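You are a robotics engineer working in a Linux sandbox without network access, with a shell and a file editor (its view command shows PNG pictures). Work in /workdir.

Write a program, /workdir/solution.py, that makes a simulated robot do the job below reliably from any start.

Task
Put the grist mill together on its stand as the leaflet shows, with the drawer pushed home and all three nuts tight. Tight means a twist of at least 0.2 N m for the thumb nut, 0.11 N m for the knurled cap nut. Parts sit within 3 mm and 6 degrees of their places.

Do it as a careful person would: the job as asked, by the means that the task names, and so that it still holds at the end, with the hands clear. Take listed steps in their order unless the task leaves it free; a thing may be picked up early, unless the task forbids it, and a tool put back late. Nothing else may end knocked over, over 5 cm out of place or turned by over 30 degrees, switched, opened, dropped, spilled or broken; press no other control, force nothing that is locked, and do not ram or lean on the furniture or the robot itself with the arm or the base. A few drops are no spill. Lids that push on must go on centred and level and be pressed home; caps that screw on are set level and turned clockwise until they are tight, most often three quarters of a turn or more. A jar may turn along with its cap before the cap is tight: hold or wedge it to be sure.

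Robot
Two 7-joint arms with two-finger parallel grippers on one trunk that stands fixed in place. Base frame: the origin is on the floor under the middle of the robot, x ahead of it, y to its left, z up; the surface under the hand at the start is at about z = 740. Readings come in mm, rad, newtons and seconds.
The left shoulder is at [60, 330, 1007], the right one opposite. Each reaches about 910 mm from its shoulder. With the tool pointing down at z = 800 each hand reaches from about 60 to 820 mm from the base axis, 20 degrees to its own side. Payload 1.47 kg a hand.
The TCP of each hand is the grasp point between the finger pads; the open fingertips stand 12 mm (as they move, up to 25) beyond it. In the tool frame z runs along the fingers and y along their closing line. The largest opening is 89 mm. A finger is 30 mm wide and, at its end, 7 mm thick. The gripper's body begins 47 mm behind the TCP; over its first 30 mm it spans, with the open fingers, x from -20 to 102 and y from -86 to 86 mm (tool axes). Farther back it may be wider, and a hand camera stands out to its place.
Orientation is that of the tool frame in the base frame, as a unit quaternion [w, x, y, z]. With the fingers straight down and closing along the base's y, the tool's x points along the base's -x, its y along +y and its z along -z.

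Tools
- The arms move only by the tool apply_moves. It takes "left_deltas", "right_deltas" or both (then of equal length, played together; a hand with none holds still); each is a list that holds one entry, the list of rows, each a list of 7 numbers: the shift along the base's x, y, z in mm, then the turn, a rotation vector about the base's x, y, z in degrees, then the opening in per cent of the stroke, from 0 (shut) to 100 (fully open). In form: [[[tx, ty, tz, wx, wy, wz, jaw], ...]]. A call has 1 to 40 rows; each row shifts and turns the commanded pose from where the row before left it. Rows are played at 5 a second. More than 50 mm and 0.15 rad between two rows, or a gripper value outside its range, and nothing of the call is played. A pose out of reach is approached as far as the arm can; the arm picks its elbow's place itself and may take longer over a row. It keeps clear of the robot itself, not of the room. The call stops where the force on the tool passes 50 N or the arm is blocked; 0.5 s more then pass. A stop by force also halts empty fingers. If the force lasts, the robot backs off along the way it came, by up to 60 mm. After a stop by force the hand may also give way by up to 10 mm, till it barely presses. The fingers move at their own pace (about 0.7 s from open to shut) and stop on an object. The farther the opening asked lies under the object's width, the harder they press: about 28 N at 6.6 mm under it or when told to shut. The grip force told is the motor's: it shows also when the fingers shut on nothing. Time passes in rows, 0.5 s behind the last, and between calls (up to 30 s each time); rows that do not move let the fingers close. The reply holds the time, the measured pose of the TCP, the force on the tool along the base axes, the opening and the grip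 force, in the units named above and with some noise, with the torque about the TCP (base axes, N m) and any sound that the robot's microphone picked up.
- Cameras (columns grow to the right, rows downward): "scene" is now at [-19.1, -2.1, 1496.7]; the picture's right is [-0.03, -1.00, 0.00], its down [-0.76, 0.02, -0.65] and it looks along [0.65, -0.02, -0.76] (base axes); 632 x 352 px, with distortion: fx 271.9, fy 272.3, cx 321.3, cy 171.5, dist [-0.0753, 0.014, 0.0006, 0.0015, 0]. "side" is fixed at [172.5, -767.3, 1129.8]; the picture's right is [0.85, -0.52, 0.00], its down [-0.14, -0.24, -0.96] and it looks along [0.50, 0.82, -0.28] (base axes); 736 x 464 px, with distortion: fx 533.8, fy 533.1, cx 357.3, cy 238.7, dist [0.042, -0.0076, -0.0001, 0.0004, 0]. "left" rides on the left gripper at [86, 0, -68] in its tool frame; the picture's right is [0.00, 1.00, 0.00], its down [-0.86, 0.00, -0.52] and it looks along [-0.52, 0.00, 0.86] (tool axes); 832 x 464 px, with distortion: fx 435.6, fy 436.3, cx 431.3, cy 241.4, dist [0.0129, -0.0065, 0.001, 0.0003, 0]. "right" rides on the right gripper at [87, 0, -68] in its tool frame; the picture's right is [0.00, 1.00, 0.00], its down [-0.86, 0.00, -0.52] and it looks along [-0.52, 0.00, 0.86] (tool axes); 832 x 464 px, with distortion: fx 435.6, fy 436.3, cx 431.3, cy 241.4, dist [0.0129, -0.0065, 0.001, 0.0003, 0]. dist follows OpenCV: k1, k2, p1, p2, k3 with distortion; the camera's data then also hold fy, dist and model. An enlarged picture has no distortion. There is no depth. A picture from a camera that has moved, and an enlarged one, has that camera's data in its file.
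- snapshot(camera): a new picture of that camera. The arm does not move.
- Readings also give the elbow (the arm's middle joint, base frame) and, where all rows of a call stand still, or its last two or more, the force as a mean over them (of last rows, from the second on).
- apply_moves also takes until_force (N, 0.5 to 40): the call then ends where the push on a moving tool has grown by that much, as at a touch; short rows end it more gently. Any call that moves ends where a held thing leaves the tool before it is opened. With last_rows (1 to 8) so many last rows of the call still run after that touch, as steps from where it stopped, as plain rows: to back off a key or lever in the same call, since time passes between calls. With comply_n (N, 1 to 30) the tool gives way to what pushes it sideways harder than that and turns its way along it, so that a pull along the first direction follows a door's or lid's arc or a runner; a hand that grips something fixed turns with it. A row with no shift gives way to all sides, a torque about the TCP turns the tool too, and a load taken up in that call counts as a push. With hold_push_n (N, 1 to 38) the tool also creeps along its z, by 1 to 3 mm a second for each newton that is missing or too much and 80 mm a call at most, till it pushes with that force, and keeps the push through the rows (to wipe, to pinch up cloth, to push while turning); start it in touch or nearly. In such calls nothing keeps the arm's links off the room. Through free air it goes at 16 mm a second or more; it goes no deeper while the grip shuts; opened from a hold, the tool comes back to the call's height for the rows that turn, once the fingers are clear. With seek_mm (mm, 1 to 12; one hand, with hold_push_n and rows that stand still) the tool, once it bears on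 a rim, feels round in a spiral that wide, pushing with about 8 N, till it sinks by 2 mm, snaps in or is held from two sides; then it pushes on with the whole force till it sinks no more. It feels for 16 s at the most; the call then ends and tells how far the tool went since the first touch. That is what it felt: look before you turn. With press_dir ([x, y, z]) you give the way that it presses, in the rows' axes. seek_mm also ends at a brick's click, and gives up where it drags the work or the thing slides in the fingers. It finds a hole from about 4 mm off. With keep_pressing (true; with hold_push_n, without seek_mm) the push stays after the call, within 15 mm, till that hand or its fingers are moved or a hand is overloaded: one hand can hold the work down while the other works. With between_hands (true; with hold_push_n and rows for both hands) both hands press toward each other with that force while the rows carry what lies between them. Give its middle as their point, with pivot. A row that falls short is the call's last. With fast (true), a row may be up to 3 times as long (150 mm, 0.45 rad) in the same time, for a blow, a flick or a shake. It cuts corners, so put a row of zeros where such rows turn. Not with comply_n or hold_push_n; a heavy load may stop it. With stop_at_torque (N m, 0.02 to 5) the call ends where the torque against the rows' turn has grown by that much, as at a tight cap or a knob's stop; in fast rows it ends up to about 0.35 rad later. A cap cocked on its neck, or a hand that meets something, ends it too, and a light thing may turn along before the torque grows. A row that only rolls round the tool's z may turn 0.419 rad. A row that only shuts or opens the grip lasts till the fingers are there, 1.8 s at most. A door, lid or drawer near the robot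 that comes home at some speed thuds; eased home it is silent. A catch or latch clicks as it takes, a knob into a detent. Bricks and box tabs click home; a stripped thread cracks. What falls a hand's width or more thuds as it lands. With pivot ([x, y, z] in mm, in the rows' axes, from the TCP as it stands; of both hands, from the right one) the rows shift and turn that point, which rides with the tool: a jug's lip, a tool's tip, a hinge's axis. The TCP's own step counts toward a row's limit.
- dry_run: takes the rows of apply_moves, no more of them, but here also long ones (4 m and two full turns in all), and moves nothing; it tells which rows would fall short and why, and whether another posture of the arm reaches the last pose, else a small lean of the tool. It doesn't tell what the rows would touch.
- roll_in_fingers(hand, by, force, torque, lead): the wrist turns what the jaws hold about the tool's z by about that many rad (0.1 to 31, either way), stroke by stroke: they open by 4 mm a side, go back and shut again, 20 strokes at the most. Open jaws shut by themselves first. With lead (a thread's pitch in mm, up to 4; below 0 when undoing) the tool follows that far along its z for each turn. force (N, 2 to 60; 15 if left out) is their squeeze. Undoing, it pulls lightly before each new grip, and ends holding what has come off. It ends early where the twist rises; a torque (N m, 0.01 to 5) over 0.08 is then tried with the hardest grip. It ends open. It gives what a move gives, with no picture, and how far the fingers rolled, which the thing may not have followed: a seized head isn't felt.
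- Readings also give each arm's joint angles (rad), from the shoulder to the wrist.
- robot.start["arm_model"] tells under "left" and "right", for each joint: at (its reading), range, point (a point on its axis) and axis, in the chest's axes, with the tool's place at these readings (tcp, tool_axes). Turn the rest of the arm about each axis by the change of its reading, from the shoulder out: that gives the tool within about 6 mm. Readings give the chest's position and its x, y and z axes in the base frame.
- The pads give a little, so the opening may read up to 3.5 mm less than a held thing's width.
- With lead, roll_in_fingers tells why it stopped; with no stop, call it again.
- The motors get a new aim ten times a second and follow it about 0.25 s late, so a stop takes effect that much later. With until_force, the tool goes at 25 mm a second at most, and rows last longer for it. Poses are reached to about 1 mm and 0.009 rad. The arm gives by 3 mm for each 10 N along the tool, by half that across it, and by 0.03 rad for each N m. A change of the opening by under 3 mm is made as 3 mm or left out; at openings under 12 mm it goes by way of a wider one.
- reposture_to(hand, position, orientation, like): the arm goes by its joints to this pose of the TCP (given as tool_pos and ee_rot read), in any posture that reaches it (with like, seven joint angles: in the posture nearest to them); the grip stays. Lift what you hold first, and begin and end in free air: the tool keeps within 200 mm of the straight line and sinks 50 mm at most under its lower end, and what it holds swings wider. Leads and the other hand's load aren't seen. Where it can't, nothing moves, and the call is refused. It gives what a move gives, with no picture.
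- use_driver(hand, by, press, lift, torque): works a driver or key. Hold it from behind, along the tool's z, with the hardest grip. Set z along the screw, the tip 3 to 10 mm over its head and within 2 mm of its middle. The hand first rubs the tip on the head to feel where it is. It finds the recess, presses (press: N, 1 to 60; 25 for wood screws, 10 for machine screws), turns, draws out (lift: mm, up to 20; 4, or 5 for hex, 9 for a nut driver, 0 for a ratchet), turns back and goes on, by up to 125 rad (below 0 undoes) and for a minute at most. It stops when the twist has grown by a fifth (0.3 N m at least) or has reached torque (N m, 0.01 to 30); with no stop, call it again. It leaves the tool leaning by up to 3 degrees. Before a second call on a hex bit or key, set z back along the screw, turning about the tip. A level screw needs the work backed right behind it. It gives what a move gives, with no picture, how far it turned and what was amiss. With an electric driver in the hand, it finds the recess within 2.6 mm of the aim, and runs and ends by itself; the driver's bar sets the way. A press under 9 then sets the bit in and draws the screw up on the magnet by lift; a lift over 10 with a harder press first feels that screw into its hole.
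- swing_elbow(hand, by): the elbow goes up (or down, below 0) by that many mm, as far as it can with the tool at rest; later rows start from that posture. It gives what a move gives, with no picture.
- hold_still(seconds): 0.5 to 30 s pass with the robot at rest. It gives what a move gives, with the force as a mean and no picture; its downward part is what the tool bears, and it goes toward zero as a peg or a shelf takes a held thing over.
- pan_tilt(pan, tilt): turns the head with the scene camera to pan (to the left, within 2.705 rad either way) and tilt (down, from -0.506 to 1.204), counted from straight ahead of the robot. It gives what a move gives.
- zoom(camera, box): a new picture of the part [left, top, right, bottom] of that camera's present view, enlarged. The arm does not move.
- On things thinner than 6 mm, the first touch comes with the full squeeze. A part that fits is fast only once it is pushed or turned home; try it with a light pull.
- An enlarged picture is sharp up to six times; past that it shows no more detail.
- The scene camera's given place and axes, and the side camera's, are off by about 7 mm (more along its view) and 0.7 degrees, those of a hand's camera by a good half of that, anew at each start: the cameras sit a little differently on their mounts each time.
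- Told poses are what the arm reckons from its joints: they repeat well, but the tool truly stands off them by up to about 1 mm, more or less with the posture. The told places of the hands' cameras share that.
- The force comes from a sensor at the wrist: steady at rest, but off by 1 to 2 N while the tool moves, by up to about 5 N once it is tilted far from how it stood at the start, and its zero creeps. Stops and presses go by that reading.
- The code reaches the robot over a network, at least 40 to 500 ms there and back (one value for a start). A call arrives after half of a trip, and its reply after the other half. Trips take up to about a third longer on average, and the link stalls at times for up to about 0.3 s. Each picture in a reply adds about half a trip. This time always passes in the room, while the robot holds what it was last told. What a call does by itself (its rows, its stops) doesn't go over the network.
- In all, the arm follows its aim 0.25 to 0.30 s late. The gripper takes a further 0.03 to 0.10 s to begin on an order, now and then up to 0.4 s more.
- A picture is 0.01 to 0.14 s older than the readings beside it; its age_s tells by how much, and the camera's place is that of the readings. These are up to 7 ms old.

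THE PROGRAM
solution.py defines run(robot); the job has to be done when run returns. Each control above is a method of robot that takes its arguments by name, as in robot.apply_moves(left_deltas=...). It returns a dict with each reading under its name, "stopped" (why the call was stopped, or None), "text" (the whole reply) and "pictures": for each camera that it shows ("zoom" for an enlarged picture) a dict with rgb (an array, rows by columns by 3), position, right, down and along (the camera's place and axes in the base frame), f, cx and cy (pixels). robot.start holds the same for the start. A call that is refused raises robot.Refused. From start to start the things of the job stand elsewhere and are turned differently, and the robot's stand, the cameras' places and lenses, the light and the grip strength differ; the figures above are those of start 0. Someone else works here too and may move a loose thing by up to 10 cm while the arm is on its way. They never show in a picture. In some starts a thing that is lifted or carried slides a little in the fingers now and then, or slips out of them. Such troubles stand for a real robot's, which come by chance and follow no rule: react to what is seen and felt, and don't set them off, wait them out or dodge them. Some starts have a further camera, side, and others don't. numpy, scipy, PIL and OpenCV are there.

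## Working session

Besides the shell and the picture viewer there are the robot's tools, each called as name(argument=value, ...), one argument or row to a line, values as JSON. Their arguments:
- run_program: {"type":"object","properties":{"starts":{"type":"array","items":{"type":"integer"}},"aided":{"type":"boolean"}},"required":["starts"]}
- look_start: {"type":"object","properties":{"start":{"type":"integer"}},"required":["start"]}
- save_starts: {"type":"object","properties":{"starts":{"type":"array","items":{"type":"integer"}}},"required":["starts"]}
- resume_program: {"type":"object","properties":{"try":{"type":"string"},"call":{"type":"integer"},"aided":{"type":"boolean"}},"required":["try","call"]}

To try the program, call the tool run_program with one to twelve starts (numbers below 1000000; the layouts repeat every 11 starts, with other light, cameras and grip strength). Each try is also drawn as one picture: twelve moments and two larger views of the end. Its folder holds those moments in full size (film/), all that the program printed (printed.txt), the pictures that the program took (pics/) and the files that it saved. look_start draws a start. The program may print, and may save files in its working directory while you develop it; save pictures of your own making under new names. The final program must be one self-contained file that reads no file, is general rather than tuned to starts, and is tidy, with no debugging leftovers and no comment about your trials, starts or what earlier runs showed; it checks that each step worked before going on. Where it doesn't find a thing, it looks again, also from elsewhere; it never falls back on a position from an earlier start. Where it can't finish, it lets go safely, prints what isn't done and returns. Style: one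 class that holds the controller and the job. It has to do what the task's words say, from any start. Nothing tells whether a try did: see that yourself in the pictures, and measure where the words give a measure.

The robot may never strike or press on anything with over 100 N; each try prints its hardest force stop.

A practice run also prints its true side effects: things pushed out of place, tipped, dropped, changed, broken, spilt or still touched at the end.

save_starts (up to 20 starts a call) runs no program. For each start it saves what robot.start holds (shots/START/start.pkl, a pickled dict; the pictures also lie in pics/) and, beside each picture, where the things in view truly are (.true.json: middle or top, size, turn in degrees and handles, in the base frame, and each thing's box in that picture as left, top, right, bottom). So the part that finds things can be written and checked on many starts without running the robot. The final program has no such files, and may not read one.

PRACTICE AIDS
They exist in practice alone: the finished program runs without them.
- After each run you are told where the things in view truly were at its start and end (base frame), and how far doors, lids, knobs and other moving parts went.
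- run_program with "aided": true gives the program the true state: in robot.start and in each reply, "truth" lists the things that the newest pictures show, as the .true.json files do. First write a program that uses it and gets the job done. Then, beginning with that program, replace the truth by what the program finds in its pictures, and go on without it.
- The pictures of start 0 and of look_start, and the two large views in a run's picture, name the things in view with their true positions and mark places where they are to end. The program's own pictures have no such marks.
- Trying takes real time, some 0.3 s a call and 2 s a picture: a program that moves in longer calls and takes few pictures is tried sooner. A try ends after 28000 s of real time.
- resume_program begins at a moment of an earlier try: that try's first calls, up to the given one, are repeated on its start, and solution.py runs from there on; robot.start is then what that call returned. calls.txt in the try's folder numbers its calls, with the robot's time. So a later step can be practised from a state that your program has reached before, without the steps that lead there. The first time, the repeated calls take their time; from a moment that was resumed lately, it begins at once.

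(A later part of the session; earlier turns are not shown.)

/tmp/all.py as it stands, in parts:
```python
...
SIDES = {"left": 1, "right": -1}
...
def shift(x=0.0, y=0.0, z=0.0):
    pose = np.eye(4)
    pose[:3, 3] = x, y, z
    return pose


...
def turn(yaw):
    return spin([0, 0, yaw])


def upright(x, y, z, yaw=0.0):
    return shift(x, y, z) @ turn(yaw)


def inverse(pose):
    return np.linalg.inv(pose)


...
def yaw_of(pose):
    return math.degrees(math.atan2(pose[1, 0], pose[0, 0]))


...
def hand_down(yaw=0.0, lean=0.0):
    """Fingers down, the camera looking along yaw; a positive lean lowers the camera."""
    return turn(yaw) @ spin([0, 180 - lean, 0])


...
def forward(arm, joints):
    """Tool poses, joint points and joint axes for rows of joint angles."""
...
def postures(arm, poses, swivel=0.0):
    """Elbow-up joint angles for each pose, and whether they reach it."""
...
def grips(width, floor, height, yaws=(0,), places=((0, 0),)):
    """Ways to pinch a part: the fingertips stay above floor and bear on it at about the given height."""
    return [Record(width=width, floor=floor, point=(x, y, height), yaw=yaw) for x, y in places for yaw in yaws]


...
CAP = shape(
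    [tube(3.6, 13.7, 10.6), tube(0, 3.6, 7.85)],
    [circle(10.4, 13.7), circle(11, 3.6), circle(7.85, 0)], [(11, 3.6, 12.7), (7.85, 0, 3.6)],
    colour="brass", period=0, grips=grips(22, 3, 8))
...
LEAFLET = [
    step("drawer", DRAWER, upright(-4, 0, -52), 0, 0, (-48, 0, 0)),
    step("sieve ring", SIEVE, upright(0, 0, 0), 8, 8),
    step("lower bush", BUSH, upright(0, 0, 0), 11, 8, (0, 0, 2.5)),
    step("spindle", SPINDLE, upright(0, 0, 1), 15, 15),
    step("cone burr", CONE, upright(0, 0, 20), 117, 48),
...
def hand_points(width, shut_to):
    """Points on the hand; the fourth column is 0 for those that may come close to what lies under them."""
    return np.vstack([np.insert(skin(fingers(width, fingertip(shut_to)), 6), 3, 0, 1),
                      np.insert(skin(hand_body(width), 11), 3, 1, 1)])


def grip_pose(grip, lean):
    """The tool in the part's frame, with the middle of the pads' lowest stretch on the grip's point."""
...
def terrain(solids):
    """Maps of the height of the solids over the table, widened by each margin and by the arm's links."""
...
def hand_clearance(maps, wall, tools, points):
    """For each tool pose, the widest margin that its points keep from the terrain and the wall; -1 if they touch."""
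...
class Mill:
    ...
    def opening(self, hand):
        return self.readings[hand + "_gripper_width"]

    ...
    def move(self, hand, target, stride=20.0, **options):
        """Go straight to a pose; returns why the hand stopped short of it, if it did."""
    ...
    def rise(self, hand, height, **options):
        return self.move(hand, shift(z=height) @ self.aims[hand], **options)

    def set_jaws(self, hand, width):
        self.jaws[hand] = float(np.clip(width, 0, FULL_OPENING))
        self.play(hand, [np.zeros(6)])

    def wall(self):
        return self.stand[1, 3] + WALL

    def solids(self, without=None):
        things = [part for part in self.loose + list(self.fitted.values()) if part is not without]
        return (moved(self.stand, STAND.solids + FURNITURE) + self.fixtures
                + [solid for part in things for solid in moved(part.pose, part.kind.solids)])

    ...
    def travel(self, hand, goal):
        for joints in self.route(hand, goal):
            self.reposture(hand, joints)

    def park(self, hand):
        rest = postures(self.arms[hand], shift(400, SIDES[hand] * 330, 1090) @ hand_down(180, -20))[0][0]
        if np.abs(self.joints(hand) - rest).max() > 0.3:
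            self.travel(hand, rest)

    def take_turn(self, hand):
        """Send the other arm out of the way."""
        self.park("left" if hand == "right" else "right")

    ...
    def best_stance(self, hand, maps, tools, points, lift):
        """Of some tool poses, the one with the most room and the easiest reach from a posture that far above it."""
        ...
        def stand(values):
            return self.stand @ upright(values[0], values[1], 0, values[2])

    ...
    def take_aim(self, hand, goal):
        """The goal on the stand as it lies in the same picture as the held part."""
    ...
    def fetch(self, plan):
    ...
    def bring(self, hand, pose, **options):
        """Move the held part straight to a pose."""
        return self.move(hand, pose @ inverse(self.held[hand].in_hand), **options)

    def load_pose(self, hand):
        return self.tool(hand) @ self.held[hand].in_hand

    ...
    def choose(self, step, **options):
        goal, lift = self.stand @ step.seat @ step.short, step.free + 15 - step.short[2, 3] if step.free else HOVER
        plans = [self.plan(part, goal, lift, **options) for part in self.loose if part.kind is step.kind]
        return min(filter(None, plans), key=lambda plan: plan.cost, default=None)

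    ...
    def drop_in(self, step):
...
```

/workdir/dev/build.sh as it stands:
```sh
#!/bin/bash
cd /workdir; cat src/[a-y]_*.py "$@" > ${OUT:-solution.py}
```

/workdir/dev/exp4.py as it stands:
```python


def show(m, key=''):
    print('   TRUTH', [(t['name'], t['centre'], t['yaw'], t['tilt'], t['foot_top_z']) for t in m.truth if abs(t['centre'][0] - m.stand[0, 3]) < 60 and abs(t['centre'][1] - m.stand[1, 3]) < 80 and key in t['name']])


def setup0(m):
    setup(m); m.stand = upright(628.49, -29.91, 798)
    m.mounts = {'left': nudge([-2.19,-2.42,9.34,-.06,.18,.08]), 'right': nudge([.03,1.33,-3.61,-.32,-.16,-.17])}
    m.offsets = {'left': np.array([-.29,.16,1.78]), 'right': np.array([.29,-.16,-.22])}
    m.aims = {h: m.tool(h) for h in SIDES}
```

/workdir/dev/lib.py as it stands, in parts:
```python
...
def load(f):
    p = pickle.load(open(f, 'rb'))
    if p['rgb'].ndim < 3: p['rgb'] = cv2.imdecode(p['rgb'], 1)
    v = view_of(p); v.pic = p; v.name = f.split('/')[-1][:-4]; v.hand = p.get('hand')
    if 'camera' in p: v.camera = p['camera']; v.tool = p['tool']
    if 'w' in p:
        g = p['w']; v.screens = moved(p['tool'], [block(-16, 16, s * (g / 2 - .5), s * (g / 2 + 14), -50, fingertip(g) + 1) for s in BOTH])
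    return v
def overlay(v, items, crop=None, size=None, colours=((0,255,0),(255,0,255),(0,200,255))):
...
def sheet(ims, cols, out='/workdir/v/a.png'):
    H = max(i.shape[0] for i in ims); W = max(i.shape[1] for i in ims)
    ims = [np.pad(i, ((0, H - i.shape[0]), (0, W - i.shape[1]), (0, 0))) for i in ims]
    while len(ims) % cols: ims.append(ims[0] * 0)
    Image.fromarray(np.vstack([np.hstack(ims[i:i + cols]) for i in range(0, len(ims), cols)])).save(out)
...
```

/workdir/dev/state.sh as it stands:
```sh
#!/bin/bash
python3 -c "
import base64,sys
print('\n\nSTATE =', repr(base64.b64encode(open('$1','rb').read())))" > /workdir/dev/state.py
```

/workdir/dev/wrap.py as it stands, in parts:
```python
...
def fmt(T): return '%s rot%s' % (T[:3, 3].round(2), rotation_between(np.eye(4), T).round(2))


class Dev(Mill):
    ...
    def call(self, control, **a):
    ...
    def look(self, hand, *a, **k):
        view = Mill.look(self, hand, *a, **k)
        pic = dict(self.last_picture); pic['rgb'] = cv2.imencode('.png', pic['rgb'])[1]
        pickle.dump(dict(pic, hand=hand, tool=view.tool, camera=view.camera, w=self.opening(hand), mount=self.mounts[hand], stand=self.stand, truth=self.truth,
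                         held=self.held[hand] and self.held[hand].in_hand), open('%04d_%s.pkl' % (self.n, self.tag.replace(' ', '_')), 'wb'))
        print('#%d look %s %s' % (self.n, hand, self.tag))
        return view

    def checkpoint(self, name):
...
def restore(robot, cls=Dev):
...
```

```bash
cd /workdir; grep -vE "repos|look" runs/014_start0/printed.txt | head -75 | cut -c1-330
```

```text
#373 t963 roll_ r {'by': 31, 'force': 15, 'torque': 0.3, 'lead': 1.25} -> [628.3  36.5 926.3] w40.0 F[0.3, -1.1, 0.2] M[0.15, 0.05, 0.02] j7 -0.03 the twist at the wrist rose to the torque asked for
     TEXT ['fingers rolled: 2.147', 'strokes: 4']
   AT [0.62 0.48 0.02] rot[   1.76   -0.44 -141.6 ] {'stopped': 'the twist at the wrist rose to the torque asked for', 'time_s': 962.9, 'fingers rolled': 2.147, 'strokes': 4, 'truth': [{'name': 'grits drawer', 'centre': [615.0, -31.0, 766.0], 'size': [85.0, 115.0, 40.0], 'yaw': -90.0, 'tilt': 0, 'foot_top_z': [746.0, 786.0]}, {'
   TRUTH [('thumb nut', [628.0, 36.0, 904.0], 3.0, 0, [898.0, 911.0])]
#376 t967 apply r[ 0.  0. 40.  0.  0.  0.]  -> [628.2  36.1 965.7] w40.0 F[0.1, -0.9, 0.0] M[0.12, 0.02, 0.02] j7 -0.04 
#378 t971 apply r[0. 0. 0. 0. 0. 0.]  -> [628.1  36.4 966. ] w40.0 F[0.2, -1.0, 0.3] M[0.14, 0.04, 0.02] j7 -0.04 
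   seen 0.77 [ 0.15  0.17 -0.  ] rot[-0. -0.  0.]
#382 t977 apply r[ -0.2  -0.2 -10.    0.    0.    0. ]  -> [ 877.1 -283.7  823.1] w40.0 F[-0.1, -1.5, 0.3] M[0.19, 0.02, 0.13] j7 0.10 
#383 t980 apply r[  0.   0. -50.   0.   0.   0.] {'until_force': 6} -> [ 876.3 -283.4  771.5] w40.0 F[0.1, -1.6, 0.1] M[0.2, 0.03, 0.14] j7 0.10 
#384 t982 apply r[0. 0. 0. 0. 0. 0.]  -> [ 876.3 -283.5  772. ] w26.2 F[0.2, -1.6, 0.4] M[0.2, 0.04, 0.14] j7 0.10 
   gripped 0.82 [-0.12 -0.19 -0.  ] rot[ 0. -0.  0.] in hand [ 0.76 -0.04  0.05]
#387 t988 apply r[ 0.  0. 60.  0.  0.  0.] {'until_force': 12} -> [ 877.1 -283.9  832.6] w26.2 F[-0.2, -1.6, -0.6] M[0.2, -0.03, 0.14] j7 0.10 
#390 t997 apply r[  0.4   0.6 -63.3   0.1   0.1   0.2] {'until_force': 5} -> [ 562.3 -277.6  771.6] w25.9 F[0.9, -0.6, 0.1] M[0.06, 0.07, -0.05] j7 2.55 stopped in row 4 (right hand): TOUCH
#391 t998 apply r[0. 0. 0. 0. 0. 0.]  -> [ 562.1 -277.6  771.6] w32.0 F[0.4, -0.7, -0.2] M[0.09, 0.07, -0.05] j7 2.55 
#392 t1000 apply r[ 0.  0. 12.  0.  0.  0.] {'until_force': 8} -> [ 561.9 -277.7  783.6] w32.0 F[0.5, -0.7, -0.4] M[0.07, 0.08, -0.06] j7 2.54 
#393 t1001 apply r[0. 0. 0. 0. 0. 0.]  -> [ 562.  -277.7  783.4] w40.0 F[0.5, -0.6, -0.5] M[0.06, 0.09, -0.05] j7 2.54 
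#394 t1004 apply r[ 0.  0. 48.  0.  0.  0.] {'until_force': 8} -> [ 561.4 -277.9  831.5] w40.0 F[0.4, -0.5, -0.2] M[0.06, 0.07, -0.06] j7 2.51 
#395 t1006 apply r[0. 0. 0. 0. 0. 0.]  -> [ 561.7 -277.8  831.7] w40.0 F[0.4, -0.5, -0.4] M[0.04, 0.06, -0.05] j7 2.51 
   seen 0.75 [0.02 0.08 0.  ] rot[-0.  0. -0.]
#399 t1011 apply r[ -0.1   0.1 -10.   -0.    0.   -0. ]  -> [ 561.  -280.2  818.1] w40.0 F[0.3, -0.9, 0.3] M[0.14, 0.04, 0.01] j7 2.20 
#400 t1014 apply r[  0.   0. -50.   0.   0.   0.] {'until_force': 6} -> [ 560.6 -279.9  768.3] w40.0 F[0.3, -0.9, 0.3] M[0.13, 0.05, 0.02] j7 2.19 
#401 t1016 apply r[0. 0. 0. 0. 0. 0.]  -> [ 560.6 -279.9  768.6] w25.9 F[0.4, -1.0, 0.4] M[0.14, 0.06, 0.02] j7 2.19 
   gripped 0.87 [-0.24  0.42 -0.  ] rot[-0.  0.  0.] in hand [0.62 0.11 0.39]
#404 t1022 apply r[ 0.  0. 60.  0.  0.  0.] {'until_force': 12} -> [ 560.3 -280.   828.4] w25.9 F[0.2, -0.9, -0.1] M[0.13, 0.04, 0.01] j7 2.19 
   load still 0.83 [-0.03  0.02 -0.02 -0.02 -0.03  0.  ] slid 0.83 [-0.21  0.01  0.15 -0.02 -0.31 -0.  ]
   stand 0.69 [ 0.02 -0.06  0.   -0.   -0.   -0.02] 61
#409 t1029 apply r[ 0.4  0.4 -6.6 -0.1 -0.  -0.1]  -> [628.4 -95.9 947.5] w25.9 F[0.3, -1.0, 0.1] M[0.14, 0.04, 0.01] j7 2.48 
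#410 t1032 apply r[  0.   0. -21.   0.   0.   0.] {'until_force': 4} -> [628.7 -95.3 933.8] w25.9 F[0.1, -0.9, 1.0] M[0.15, 0.03, 0.02] j7 2.48 stopped in row 6 (right hand): TOUCH
   AT [0.21 0.34 7.22] rot[ 0.08 -0.2  -0.02]
   TRUTH [('thumb nut', [628.0, 36.0, 904.0], 3.0, 0, [898.0, 911.0]), ('thumb nut', [628.0, -96.0, 912.0], 58.0, 0, [905.0, 918.0])]
#413 t1094 roll_ r {'by': 31, 'force': 15, 'torque': 0.3, 'lead': 1.25} -> [628.4 -96.4 931.6] w38.7 F[0.2, -1.0, 0.6] M[0.14, 0.03, 0.01] j7 2.74 
     TEXT ['fingers rolled: 16.057', 'strokes: 6']
   AT [-0.56  0.53  5.03] rot[  0.77  -0.61 -19.94] {'stopped': None, 'time_s': 1094.5, 'fingers rolled': 16.057, 'strokes': 6, 'truth': [{'name': 'grits drawer', 'centre': [615.0, -31.0, 766.0], 'size': [85.0, 115.0, 40.0], 'yaw': -90.0, 'tilt': 0, 'foot_top_z': [746.0, 786.0]}, {'name': 'brass bush', 'centre': [771.0, -146.0, 
   TRUTH [('thumb nut', [628.0, 36.0, 904.0], 3.0, 0, [898.0, 911.0]), ('thumb nut', [628.0, -96.0, 909.0], -141.0, 0, [902.0, 915.0])]
#416 t1098 apply r[ 0.  0. 40.  0.  0.  0.]  -> [628.2 -97.2 971.6] w38.7 F[0.7, -0.9, 0.3] M[0.13, 0.1, 0.0] j7 2.75 
PLAN upper bush right lean -10 cost 1.2
#418 t1102 apply r[0. 0. 0. 0. 0. 0.]  -> [628.3 -96.8 971.7] w35.8 F[0.5, -1.1, 0.3] M[0.16, 0.08, 0.01] j7 2.75 
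   seen 0.84 [0.6  0.89 0.  ] rot[ 0.  0. -0.]
#422 t1110 apply r[ -0.4  -1.  -10.   -0.   -0.   -0. ]  -> [ 773.1 -145.8  827.3] w35.8 F[0.3, -1.2, 0.7] M[0.15, 0.06, 0.05] j7 0.01 
#423 t1113 apply r[  0.   0. -50.   0.   0.   0.] {'until_force': 6} -> [ 773.3 -145.8  776.9] w35.8 F[0.3, -1.1, 0.8] M[0.15, 0.07, 0.05] j7 0.01 
#424 t1115 apply r[0. 0. 0. 0. 0. 0.]  -> [ 773.2 -145.9  776.7] w21.1 F[0.2, -1.3, 0.8] M[0.16, 0.06, 0.04] j7 0.01 
   gripped 0.79 [-0.17  0.05  0.  ] rot[ 0.  0. -0.] in hand [ 0.18  0.07 -0.16]
#427 t1121 apply r[ 0.  0. 60.  0.  0.  0.] {'until_force': 12} -> [ 773.2 -146.1  837. ] w21.1 F[0.4, -1.3, 0.1] M[0.19, 0.08, 0.04] j7 0.01 
   load still 0.80 [-0.02 -0.02 -0.06 -0.01  0.01 -0.  ] slid 0.82 [ 0.66 -0.01 -0.82 -0.    0.08 -0.  ]
   stand 0.87 [ 0.24 -0.06 -0.    0.   -0.    0.02] 52
#432 t1130 apply r[ 0.4  0.1 -7.2 -0.   0.2  0.1]  -> [629.  -32.2 980.4] w21.1 F[0.4, -0.9, 0.2] M[0.14, 0.05, 0.0] j7 2.10 
#433 t1133 apply r[  0.   0. -56.   0.   0.   0.] {'until_force': 7} -> [629.2 -32.  926.6] w21.1 F[-0.9, -1.7, 4.7] M[0.17, 0.09, 0.0] j7 2.12 
   AT [ 0.04 -0.37 -0.04] rot[-0.08 -0.03  0.15]
#434 t1135 apply r[0. 0. 0. 0. 0. 0.]  -> [629.2 -32.  926.6] w27.5 F[0.6, -1.1, 0.7] M[0.17, 0.1, -0.01] j7 2.12 
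#435 t1137 apply r[ 0.  0. 12.  0.  0.  0.] {'until_force': 8} -> [629.  -31.8 935.1] w27.5 F[0.5, -1.1, 0.2] M[0.16, 0.08, -0.02] j7 2.12 
#436 t1138 apply r[0. 0. 0. 0. 0. 0.]  -> [629.  -31.8 935. ] w35.5 F[0.5, -1.0, 0.4] M[0.16, 0.08, -0.01] j7 2.12 
#437 t1141 apply r[ 0.  0. 38.  0.  0.  0.] {'until_force': 8} -> [629.1 -32.  972.5] w35.5 F[0.5, -1.1, 0.4] M[0.18, 0.09, -0.01] j7 2.10 
   after 0.90 [ 0.02 -0.41  0.  ] rot[-0. -0. -0.]
   TRUTH [('brass bush', [629.0, -30.0, 898.0], 47.0, 0, [890.0, 906.0])]
PLAN crank right lean 0 cost 0.4
#441 t1146 apply r[0. 0. 0. 0. 0. 0.]  -> [629.2 -31.9 972.8] w27.5 F[0.4, -1.1, 0.4] M[0.17, 0.06, -0.01] j7 2.10 
   seen 0.76 [-1.63 -0.46  0.  ] rot[0.   0.   0.69]
#445 t1154 apply r[-0.1 -1.4 -9.8 -0.   0.   0.7]  -> [359.3  93.8 816.6] w27.5 F[0.5, -0.8, 0.7] M[0.12, 0.08, 0.01] j7 -0.41 
#446 t1157 apply r[  0.   0. -50.   0.   0.   0.] {'until_force': 6} -> [359.4  94.3 766.2] w27.5 F[0.4, -1.0, 0.6] M[0.15, 0.07, 0.02] j7 -0.41 
#447 t1159 apply r[0. 0. 0. 0. 0. 0.]  -> [359.4  94.2 766.4] w14.1 F[0.7, -0.9, 0.6] M[0.15, 0.08, 0.01] j7 -0.41 
   gripped 0.76 [-0.59 -0.42 -0.  ] rot[-0.  -0.   0.1] in hand [-0.59 -0.05  0.  ]
#450 t1164 apply r[ 0.  0. 60.  0.  0.  0.] {'until_force': 12} -> [358.9  94.1 826.4] w14.1 F[0.4, -1.2, -0.6] M[0.15, 0.08, 0.01] j7 -0.41 
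   load still 0.69 [ 0.01  0.05  0.02 -0.04  0.05  0.14] slid 0.73 [ 2.76  0.07 -2.4  -0.    0.85  0.2 ]
   stand 0.88 [ 0.15 -0.06  0.    0.   -0.    0.  ] 75
#455 t1173 apply r[ 0.8 -0.2 -6.9 -0.2  0.2 -0.2]  -> [656.4 -45.7 970.4] w14.1 F[0.2, -1.1, 0.0] M[0.16, 0.05, 0.0] j7 0.97 
#456 t1175 apply r[  0.   0. -30.   0.   0.   0.] {'until_force': 7} -> [655.8 -45.4 941.7] w14.1 F[-0.1, -0.8, 3.6] M[0.19, 0.21, 0.02] j7 0.97 
   AT [-0.43  0.35 -0.67] rot[ 0.33  0.08 -0.09]
#457 t1177 apply r[0. 0. 0. 0. 0. 0.]  -> [655.6 -45.7 939.6] w20.5 F[0.2, -1.0, 0.6] M[0.14, 0.04, 0.0] j7 0.97 
#458 t1178 apply r[ 0.  0. 12.  0.  0.  0.] {'until_force': 8} -> [656.5 -45.7 951.4] w20.5 F[0.3, -1.1, 0.5] M[0.15, 0.06, 0.01] j7 0.97 
#459 t1180 apply r[0. 0. 0. 0. 0. 0.]  -> [656.1 -45.4 951.5] w28.5 F[0.3, -0.9, 0.3] M[0.13, 0.06, 0.01] j7 0.97 
#460 t1182 apply r[ 0.  0. 18.  0.  0.  0.] {'until_force': 8} -> [656.  -45.6 969.2] w28.5 F[0.3, -1.0, 0.3] M[0.14, 0.05, 0.01] j7 0.97 
   after 0.63 [1.14 0.13 0.  ] rot[-0.    0.   -0.11]
   TRUTH [('mill crank', [661.0, -49.0, 932.0], -30.0, 5, [909.0, 955.0])]
#465 t1190 apply l[0. 0. 0. 0. 0. 0.]  -> [ 400.   329.9 1089.9] w35.8 F[0.4, 0.3, 0.4] M[-0.05, 0.1, 0.04] j7 0.00 
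   seen 0.75 [-0.41 -0.8  -0.  ] rot[ 0. -0.  0.]
```

```bash
cd /workdir; cat > /tmp/b.py <<'E'
exec(open('/workdir/dev/lib.py').read())
ims=[]
for f in sorted(glob.glob('runs/014_start0/*.pkl'))[-8:]:
    v=load(f); print(v.name,[(t['name'],t['centre'],t['yaw'],t['tilt'],t['foot_top_z']) for t in v.pic['truth'] if 'crank' in t['name'] or 'spindle' in t['name']])
    if v.name[:4] in ('0454','0462','0478','0482'): ims.append(overlay(v,[]))
sheet(ims,2)
E
python3 /tmp/b.py; tail -22 runs/014_start0/printed.txt | cut -c1-200 | grep repos
```

```text
0444_crank [('mill spindle', [629.0, -30.0, 867.0], -90.0, 0, [799.0, 935.0]), ('mill crank', [360.0, 99.0, 759.0], 79.0, 0, [740.0, 778.0])]
0449_crank [('mill spindle', [629.0, -30.0, 867.0], -90.0, 0, [799.0, 935.0]), ('mill crank', [360.0, 99.0, 759.0], 79.0, 0, [740.0, 778.0])]
0454_crank [('mill spindle', [629.0, -30.0, 867.0], -90.0, 0, [799.0, 935.0]), ('mill crank', [659.0, -48.0, 969.0], -30.0, 0, [950.0, 988.0])]
0462_crank [('mill spindle', [629.0, -30.0, 867.0], -90.0, 0, [798.0, 935.0]), ('mill crank', [661.0, -49.0, 932.0], -30.0, 5, [909.0, 955.0])]
0468_cap_nut [('mill spindle', [629.0, -30.0, 867.0], -90.0, 0, [798.0, 935.0]), ('mill crank', [661.0, -49.0, 932.0], -30.0, 5, [909.0, 955.0])]
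0473_cap_nut [('mill spindle', [629.0, -30.0, 867.0], -90.0, 0, [798.0, 935.0]), ('mill crank', [661.0, -49.0, 932.0], -30.0, 5, [909.0, 955.0])]
0478_cap_nut [('mill spindle', [629.0, -30.0, 867.0], -90.0, 0, [798.0, 935.0]), ('mill crank', [661.0, -49.0, 932.0], -30.0, 5, [909.0, 955.0])]
0482_cap_nut [('mill spindle', [629.0, -30.0, 867.0], -78.0, 0, [798.0, 935.0]), ('mill crank', [663.0, -41.0, 932.0], -18.0, 5, [909.0, 955.0])]
#464 t1189 repos r  -> [ 399.9 -330.6 1089.9] w28.5 F[0.2, -1.6, 0.5] M[0.21, 0.06, 0.09] j7 0.00 
#466 t1194 repos l  -> [ 493.4 -225.9  828.4] w35.8 F[0.4, 0.1, 0.4] M[-0.04, 0.08, 0.02] j7 -2.21 
#475 t1211 repos l  -> [ 543.    23.2 1018.6] w22.1 F[0.1, 0.1, 0.2] M[-0.03, 0.04, 0.03] j7 -2.57 
#476 t1214 repos l  -> [628.4 -30.9 977.6] w22.1 F[0.2, 0.0, 0.4] M[-0.03, 0.05, 0.03] j7 -2.56 
```

View /workdir/v/a.png

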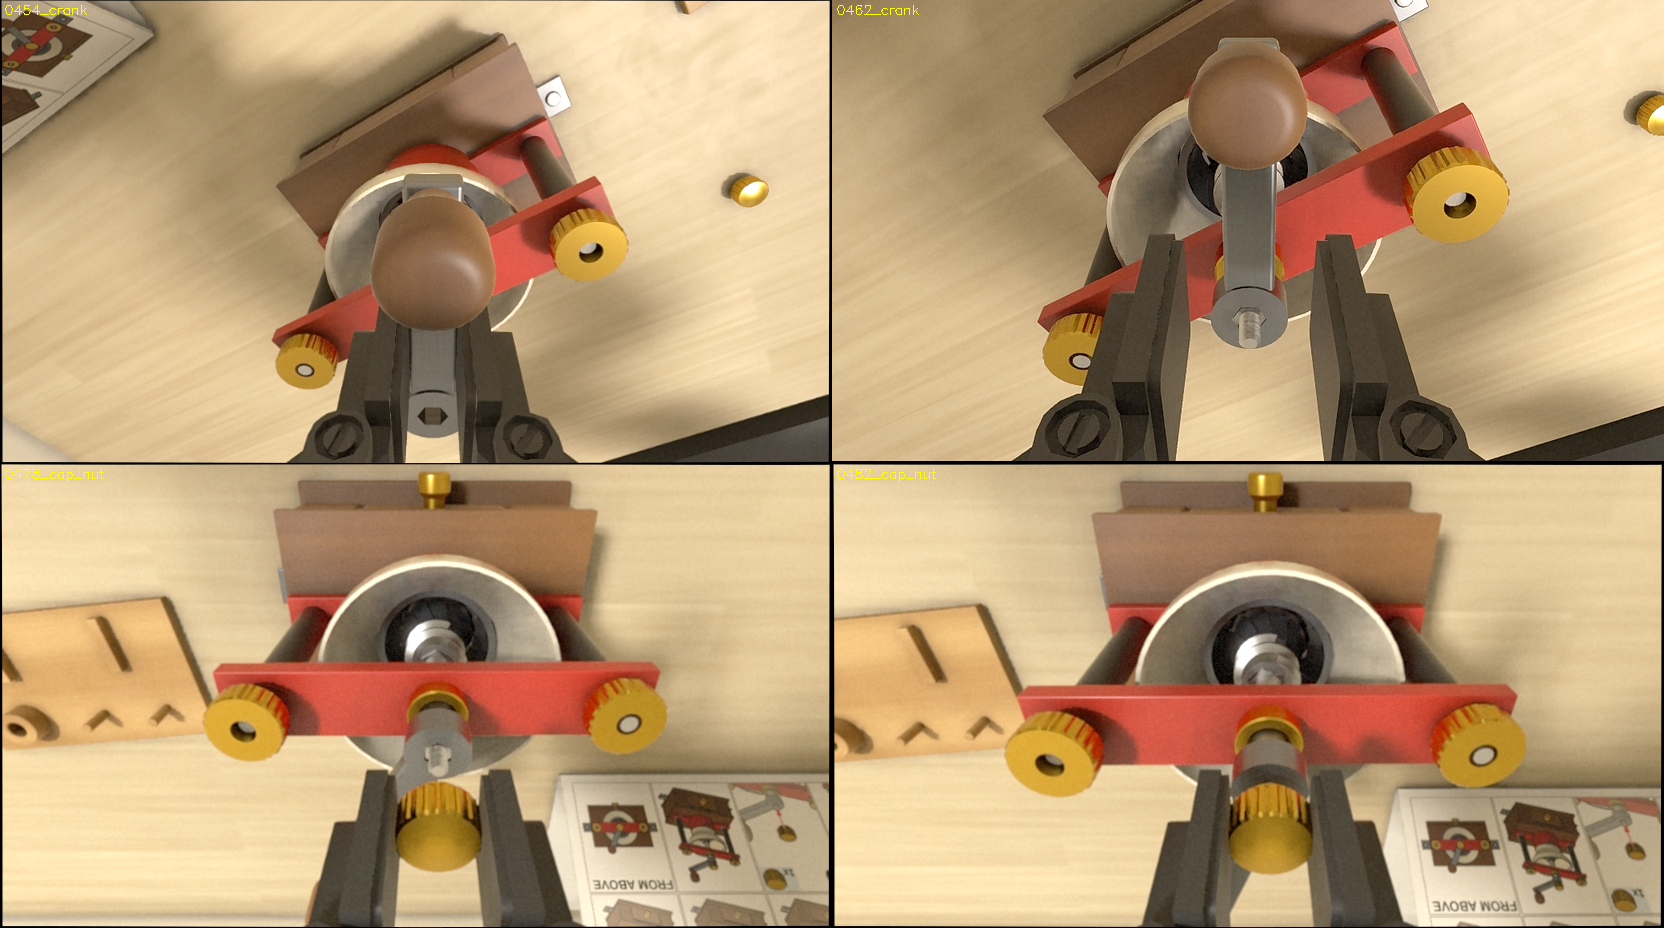

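```bash
cd /workdir; cat > /tmp/b.py <<'E'
exec(open('/workdir/dev/lib.py').read())
st=pickle.load(open('shots/0/start.pkl','rb'))
class R: start=st
m=Mill(R()); print(m.arms['left'].range.T)
for sx,sy in ((630,-80),(630,70),(680,15),(680,-80)):
  m.stand=upright(sx,sy,798); m.fitted={s.name:Record(kind=s.kind,pose=m.stand@s.seat) for s in LEAFLET[:15]}
  maps=terrain(m.solids())
  for hand,s in SIDES.items():
    for lean in (-80,-88):
      t=m.stand@turn(s*150)@shift(70,0,145)@hand_down(0,lean)@shift(z=-10)
      for sw in (0,.5,-.5):
        j,ok=postures(m.arms[hand],t,sw); print(sx,sy,hand,lean,sw,ok,j[0],forward(m.arms[hand],j)[1][0,[3,5]].round(0).ravel(),hand_clearance(maps,m.wall(),t[None],hand_points(60,26)))
E
python3 /tmp/b.py | awk 'NR<=14 || /680 15/'
```

```text
[[-3.05 -2.02 -3.05 -0.05 -3.05 -1.66 -3.05]
 [ 3.05  2.06  3.05  3.16  3.05  3.11  3.05]]
630 -80 left -80 0 [ True] [ 0.8   0.58 -0.08  2.29  0.22 -1.13 -0.01] [ 207.  187. 1223.  338.   87.  913.] [24]
630 -80 left -80 0.5 [ True] [ 0.29  0.66  0.52  2.27  0.25 -1.19 -0.37] [ 259.  244. 1211.  326.   64.  918.] [24]
630 -80 left -80 -0.5 [ True] [ 1.31  0.71 -0.7   2.31  0.14 -1.07  0.4 ] [ 149.  124. 1203.  355.  113.  919.] [24]
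630 -80 left -88 0 [ True] [ 0.6   0.71  0.14  2.22  0.19 -1.35 -0.13] [ 247.  193. 1194.  340.   76.  877.] [24]
630 -80 left -88 0.5 [ True] [ 0.15  0.86  0.68  2.21  0.12 -1.39 -0.52] [ 301.  260. 1168.  326.   52.  886.] [24]
630 -80 left -88 -0.5 [ True] [ 1.03  0.74 -0.36  2.24  0.23 -1.29  0.19] [ 196.  138. 1189.  352.   97.  877.] [24]
630 -80 right -80 0 [ True] [ 1.11  0.73 -0.93  2.54 -0.26 -1.41  0.58] [ 195. -153. 1205.  362. -283.  925.] [24]
630 -80 right -80 0.5 [ True] [ 2.56 -0.72 -2.18  2.6  -0.15 -1.2  -0.57] [ 265. -413. 1207.  320. -212.  924.] [24]
630 -80 right -80 -0.5 [ True] [ 2.57 -0.72 -2.19  2.6  -0.15 -1.2  -0.56] [ 264. -411. 1208.  321. -212.  924.] [24]
630 -80 right -88 0 [False] [ 1.    0.82 -0.78  2.48 -0.12 -1.56  0.54] [ 221. -148. 1179.  365. -278.  887.] [24]
630 -80 right -88 0.5 [ True] [ 2.62 -0.88 -2.26  2.55 -0.29 -1.37 -0.62] [ 294. -418. 1169.  323. -206.  890.] [24]
630 -80 right -88 -0.5 [ True] [ 2.61 -0.89 -2.25  2.55 -0.29 -1.37 -0.63] [ 294. -420. 1167.  323. -205.  891.] [24]
680 15 left -80 0 [ True] [ 0.48  0.57 -0.08  2.33 -0.12 -1.15  0.07] [ 241.  240. 1226.  392.  188.  913.] [24]
680 15 left -80 0.5 [ True] [ 0.08  0.6   0.39  2.33 -0.08 -1.13 -0.2 ] [ 264.  294. 1221.  382.  170.  914.] [24]
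680 15 left -80 -0.5 [ True] [ 0.95  0.67 -0.63  2.31 -0.16 -1.19  0.42] [ 211.  172. 1209.  405.  209.  919.] [24]
680 15 left -88 0 [ True] [ 0.61  0.71 -0.22  2.26 -0.09 -1.36  0.16] [ 255.  208. 1196.  401.  190.  877.] [24]
680 15 left -88 0.5 [ True] [ 0.3   0.7   0.13  2.26 -0.12 -1.34 -0.06] [ 276.  255. 1198.  392.  175.  876.] [24]
680 15 left -88 -0.5 [ True] [ 1.04  0.87 -0.73  2.25 -0.03 -1.38  0.54] [ 217.  133. 1166.  415.  213.  887.] [24]
680 15 right -80 0 [ True] [ 0.47  0.59  0.02  2.28 -0.03 -1.12 -0.  ] [ 243. -235. 1222.  389. -153.  913.] [24]
680 15 right -80 0.5 [ True] [ 0.08  0.65  0.49  2.28  0.01 -1.12 -0.3 ] [ 271. -288. 1213.  378. -134.  916.] [24]
680 15 right -80 -0.5 [ True] [ 0.88  0.64 -0.46  2.28 -0.07 -1.13  0.3 ] [ 214. -180. 1213.  401. -172.  916.] [24]
680 15 right -88 0 [ True] [ 0.56  0.72 -0.08  2.21 -0.03 -1.32  0.06] [ 259. -210. 1194.  397. -153.  876.] [24]
680 15 right -88 0.5 [ True] [ 0.17  0.75  0.37  2.22 -0.06 -1.31 -0.24] [ 289. -270. 1187.  386. -134.  878.] [24]
680 15 right -88 -0.5 [ True] [ 0.97  0.81 -0.57  2.21  0.02 -1.32  0.4 ] [ 221. -146. 1177.  410. -175.  882.] [24]
```

```bash
cd /workdir; ls runs/014_start0/*.pk; dev/state.sh runs/014_start0/state_0440_upper_bush.pk
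cat > dev/exp6.py <<'E'


def tighten(m, hand, seat, lead, torque):
    for k in range(8):
        r = m.call('roll_in_fingers', hand=hand, by=14, force=15, torque=torque, lead=lead)
        print("   AT", fmt(inverse(seat) @ m.load_pose(hand)))
        m.aims[hand] = m.tool(hand); m.jaws[hand] = m.opening(hand)
        m.look(hand); show(m, 'nut'); show(m, 'crank')
        if r['stopped']: break
        t = m.tool(hand); m.move(hand, shift(seat[0, 3], seat[1, 3], t[2, 3]) @ hand_down(yaw_of(t) + 180))


def again(m, hand, st):
    seat = m.stand @ st.seat; pose = grip_pose(st.kind.grips[0], 0); part = m.fitted[st.name]
    tools = np.array([seat @ turn(a) @ pose for a in range(0, 360, 15)])
    stance = m.best_stance(hand, terrain(m.solids(part)), tools, hand_points(40, 26), 40)
    m.take_turn(hand); m.set_jaws(hand, 40); m.travel(hand, stance.joints)
    return tools[stance.index], pose, seat


def run(robot):
    m = restore(robot); m.aims = {h: m.tool(h) for h in SIDES}
    for st, up in ((LEAFLET[13], 4), (LEAFLET[12], 0)):
        m.tag = st.name
        tool, pose, seat = again(m, 'right', st); m.move('right', shift(z=up) @ tool, until_force=5)
        m.held['right'] = Record(kind=st.kind, in_hand=inverse(pose), grip=st.kind.grips[0])
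        tighten(m, 'right', seat, 1.25, 0.33); m.held['right'] = None; m.rise('right', 45)
    m.checkpoint('nuts')
    st = LEAFLET[15]; st.seat = upright(0, 0, 118, 150); m.tag = 'crank'
    m.drop_in(st); show(m, 'crank'); m.checkpoint('crank')
    st = LEAFLET[16]; m.tag = 'cap'; hand, holder = 'right', 'left'
    plan = m.choose(st, leans=(0,), hands=(hand,)); m.fetch(plan); m.park(hand)
    crank = m.fitted['crank']
    tools = np.array([crank.pose @ shift(70, 0, 27) @ hand_down(a, -85) @ shift(z=-16) for a in (0, 15, -15)])
    back = tools @ shift(z=-70)
    stance = m.best_stance(holder, terrain(m.solids(crank)), back, hand_points(60, 26), 0)
    print('stance', stance)
    m.set_jaws(holder, 60); m.travel(holder, stance.joints); m.look(holder)
    m.move(holder, tools[stance.index], until_force=5); m.set_jaws(holder, 26); m.look(holder)
    m.checkpoint('holding')
    m.travel(hand, plan.put)
    seat = m.take_aim(hand, plan.goal)
    m.bring(hand, shift(z=st.free + 8) @ seat)
    m.bring(hand, seat, stride=3, until_force=4); print("   AT", fmt(inverse(seat) @ m.load_pose(hand))); m.look(hand); show(m, 'cap')
    tighten(m, hand, seat, 1.0, 0.2); m.held[hand] = None; m.fitted[st.name] = Record(kind=CAP, pose=seat)
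    m.checkpoint('capped')
    m.set_jaws(holder, 60); m.move(holder, back[stance.index]); m.park(holder)
    m.look(hand); show(m, 'crank')
    m.call('roll_in_fingers', hand=hand, by=math.pi, force=15); m.aims[hand] = m.tool(hand); m.jaws[hand] = m.opening(hand)
    m.rise(hand, 60); m.look(hand); show(m)
E
dev/build.sh dev/wrap.py dev/state.py dev/exp4.py dev/exp6.py; python3 -c "import solution"
```

```text
runs/014_start0/state_0377_nut1.pk
runs/014_start0/state_0417_nut2.pk
runs/014_start0/state_0440_upper_bush.pk
runs/014_start0/state_0463_crank.pk
runs/014_start0/state_0483_cap_touch.pk
```

resume_program(
  try="014_start0",
  call=440,
  aided=true,
)

```text
start 0: the program ran to its end; ended at 1657 s after 96 calls; force stops 0; side effects: none; picture: runs/015_start0/film.png
truly, at the start (base frame, mm): grits drawer middle [565.0, 263.0, 760.0], turned -160.0 degrees; sieve ring middle [719.0, 437.0, 745.0], turned 85.0 degrees; brass bush middle [494.0, -316.0, 748.0], turned -40.0 degrees; brass bush middle [771.0, -146.0, 748.0], turned 152.0 degrees; mill spindle middle [731.0, -345.0, 816.0], turned -84.0 degrees; cone burr middle [553.0, -319.0, 751.0], turned 148.0 degrees; feed worm middle [481.0, -74.0, 752.0], turned 128.0 degrees; burr housing middle [681.0, 130.0, 758.0], turned 6.0 degrees; ring burr middle [455.0, 190.0, 751.0], turned 8.0 degrees; enamel hopper middle [693.0, 264.0, 763.0], turned 86.0 degrees; spacer sleeve middle [720.0, -236.0, 790.0], turned -84.0 degrees; spacer sleeve middle [725.0, -286.0, 790.0], turned -84.0 degrees; bridge bar middle [671.0, -301.0, 760.0], turned -84.0 degrees; mill crank middle [469.0, 83.0, 759.0], turned 79.0 degrees; thumb nut middle [537.0, -88.0, 746.0], turned -12.0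 degrees; thumb nut middle [879.0, -284.0, 746.0], turned 175.0 degrees
truly, at the end (base frame, mm): grits drawer middle [615.0, -31.0, 766.0], turned -90.0 degrees; sieve ring middle [628.0, -30.0, 803.0], turned 174.0 degrees; brass bush middle [628.0, -30.0, 898.0], turned 44.0 degrees; mill spindle middle [628.0, -30.0, 867.0], turned 69.0 degrees; cone burr middle [628.0, -31.0, 829.0], turned 8.0 degrees; feed worm middle [628.0, -31.0, 852.0], turned -52.0 degrees; burr housing middle [628.0, -30.0, 816.0], turned 90.0 degrees; ring burr middle [628.0, -30.0, 832.0], turned 90.0 degrees; enamel hopper middle [629.0, -29.0, 857.0], turned 58.0 degrees; spacer sleeve middle [628.0, -96.0, 848.0], turned -73.0 degrees; spacer sleeve middle [628.0, 36.0, 848.0], turned 98.0 degrees; bridge bar middle [628.0, -31.0, 894.0], turned 90.0 degrees; mill crank middle [657.0, -52.0, 934.0], turned -37.0 degrees; thumb nut middle [628.0, 36.0, 904.0], turned 2.0 degrees; thumb nut middle [628.0, -96.0, 904.0], turned 44.0 degrees; knurled cap nut middle [629.0, -31.0, 933.0], turned -114.0 degrees
[628.5 -29.9 951.7] w33.3 F[-0.4, -0.7, 1.1] M[0.07, -0.04, 0.01] j7 1.35 
#524 t1621 roll_ r {'by': 14, 'force': 15, 'torque': 0.2, 'lead': 1.0} -> [627.1 -30.1 949.9] w32.0 F[0.0, -0.6, 1.1] M[0.05, 0.01, 0.01] j7 0.62 the twist at the wrist rose to the torque asked for
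     TEXT ['fingers rolled: 1.623', 'strokes: 4']
   AT [-0.92  1.1  -2.94] rot[  0.2    0.1  113.56]
#526 look right cap
   TRUTH [('thumb nut', [628.0, 36.0, 904.0], 2.0, 0, [898.0, 911.0]), ('thumb nut', [628.0, -96.0, 904.0], 44.0, 0, [898.0, 911.0]), ('knurled cap nut', [627.0, -30.0, 933.0], 70.0, 0, [925.0, 940.0])]
   TRUTH [('mill crank', [597.0, -11.0, 934.0], 148.0, 0, [915.0, 953.0])]
#528 t1627 apply l[0. 0. 0. 0. 0. 0.]  -> [554.   13.1 944.3] w60.5 F[-0.1, 0.2, 0.1] M[0.09, 0.16, -0.01] j7 0.87 
#529 t1629 apply l[-60.4  34.8   6.1   0.    0.    0. ]  -> [493.3  48.2 950.4] w60.5 F[-0.2, 0.1, 0.2] M[0.09, 0.18, 0.02] j7 0.85 
#530 t1633 repos l  -> [ 399.4  329.8 1089.8] w60.5 F[0.0, 0.2, 0.1] M[-0.04, 0.04, 0.04] j7 0.00 
#532 look right cap
   TRUTH [('mill crank', [597.0, -11.0, 934.0], 148.0, 0, [915.0, 953.0])]
#533 t1653 roll_ r {'by': 3.141592653589793, 'force': 15} -> [627.8 -30.3 949.7] w32.0 F[-0.2, -0.8, 1.2] M[0.09, -0.03, 0.01] j7 0.62 
     TEXT ['fingers rolled: 3.142', 'strokes: 3']
#534 t1654 apply r[ 0.  0. 60.  0.  0.  0.]  -> [ 628.   -30.5 1009.6] w32.0 F[-0.1, -0.6, 1.2] M[0.06, -0.01, 0.01] j7 0.62 
#536 look right cap
   TRUTH [('grits drawer', [615.0, -31.0, 766.0], -90.0, 0, [746.0, 786.0]), ('sieve ring', [628.0, -30.0, 803.0], 174.0, 0, [798.0, 809.0]), ('brass bush', [628.0, -30.0, 898.0], 44.0, 0, [890.0, 906.0]), ('mill spindle', [628.0, -30.0, 867.0], 69.0, 0, [798.0, 935.0]), ('cone burr', [628.0, -31.0, 829.0], 8.0, 0, [818.0, 840.0]), ('feed worm', [628.0, -31.0, 852.0], -52.0, 0, [840.0, 864.0]), ('burr housing', [628.0, -30.0, 816.0], 90.0, 0, [798.0, 834.0]), ('ring burr', [628.0, -30.0, 832.0], 90.0, 0, [821.0, 843.0]), ('enamel hopper', [629.0, -29.0, 857.0], 58.0, 0, [834.0, 881.0]), ('spacer sleeve', [628.0, -96.0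, 848.0], -73.0, 0, [806.0, 890.0]), ('spacer sleeve', [628.0, 36.0, 848.0], 98.0, 0, [806.0, 890.0]), ('bridge bar', [628.0, -31.0, 894.0], 90.0, 0, [890.0, 898.0]), ('mill crank', [657.0, -52.0, 934.0], -37.0, 0, [915.0, 953.0]), ('thumb nut', [628.0, 36.0, 904.0], 2.0, 0, [898.0, 911.0]), ('thumb nut', [628.0, -96.0, 904.0], 44.0, 0, [898.0, 911.0]), ('knurled cap nut', [629.0, -31.0, 933.0], -114.0, 0, [925.0, 940.0])]
```

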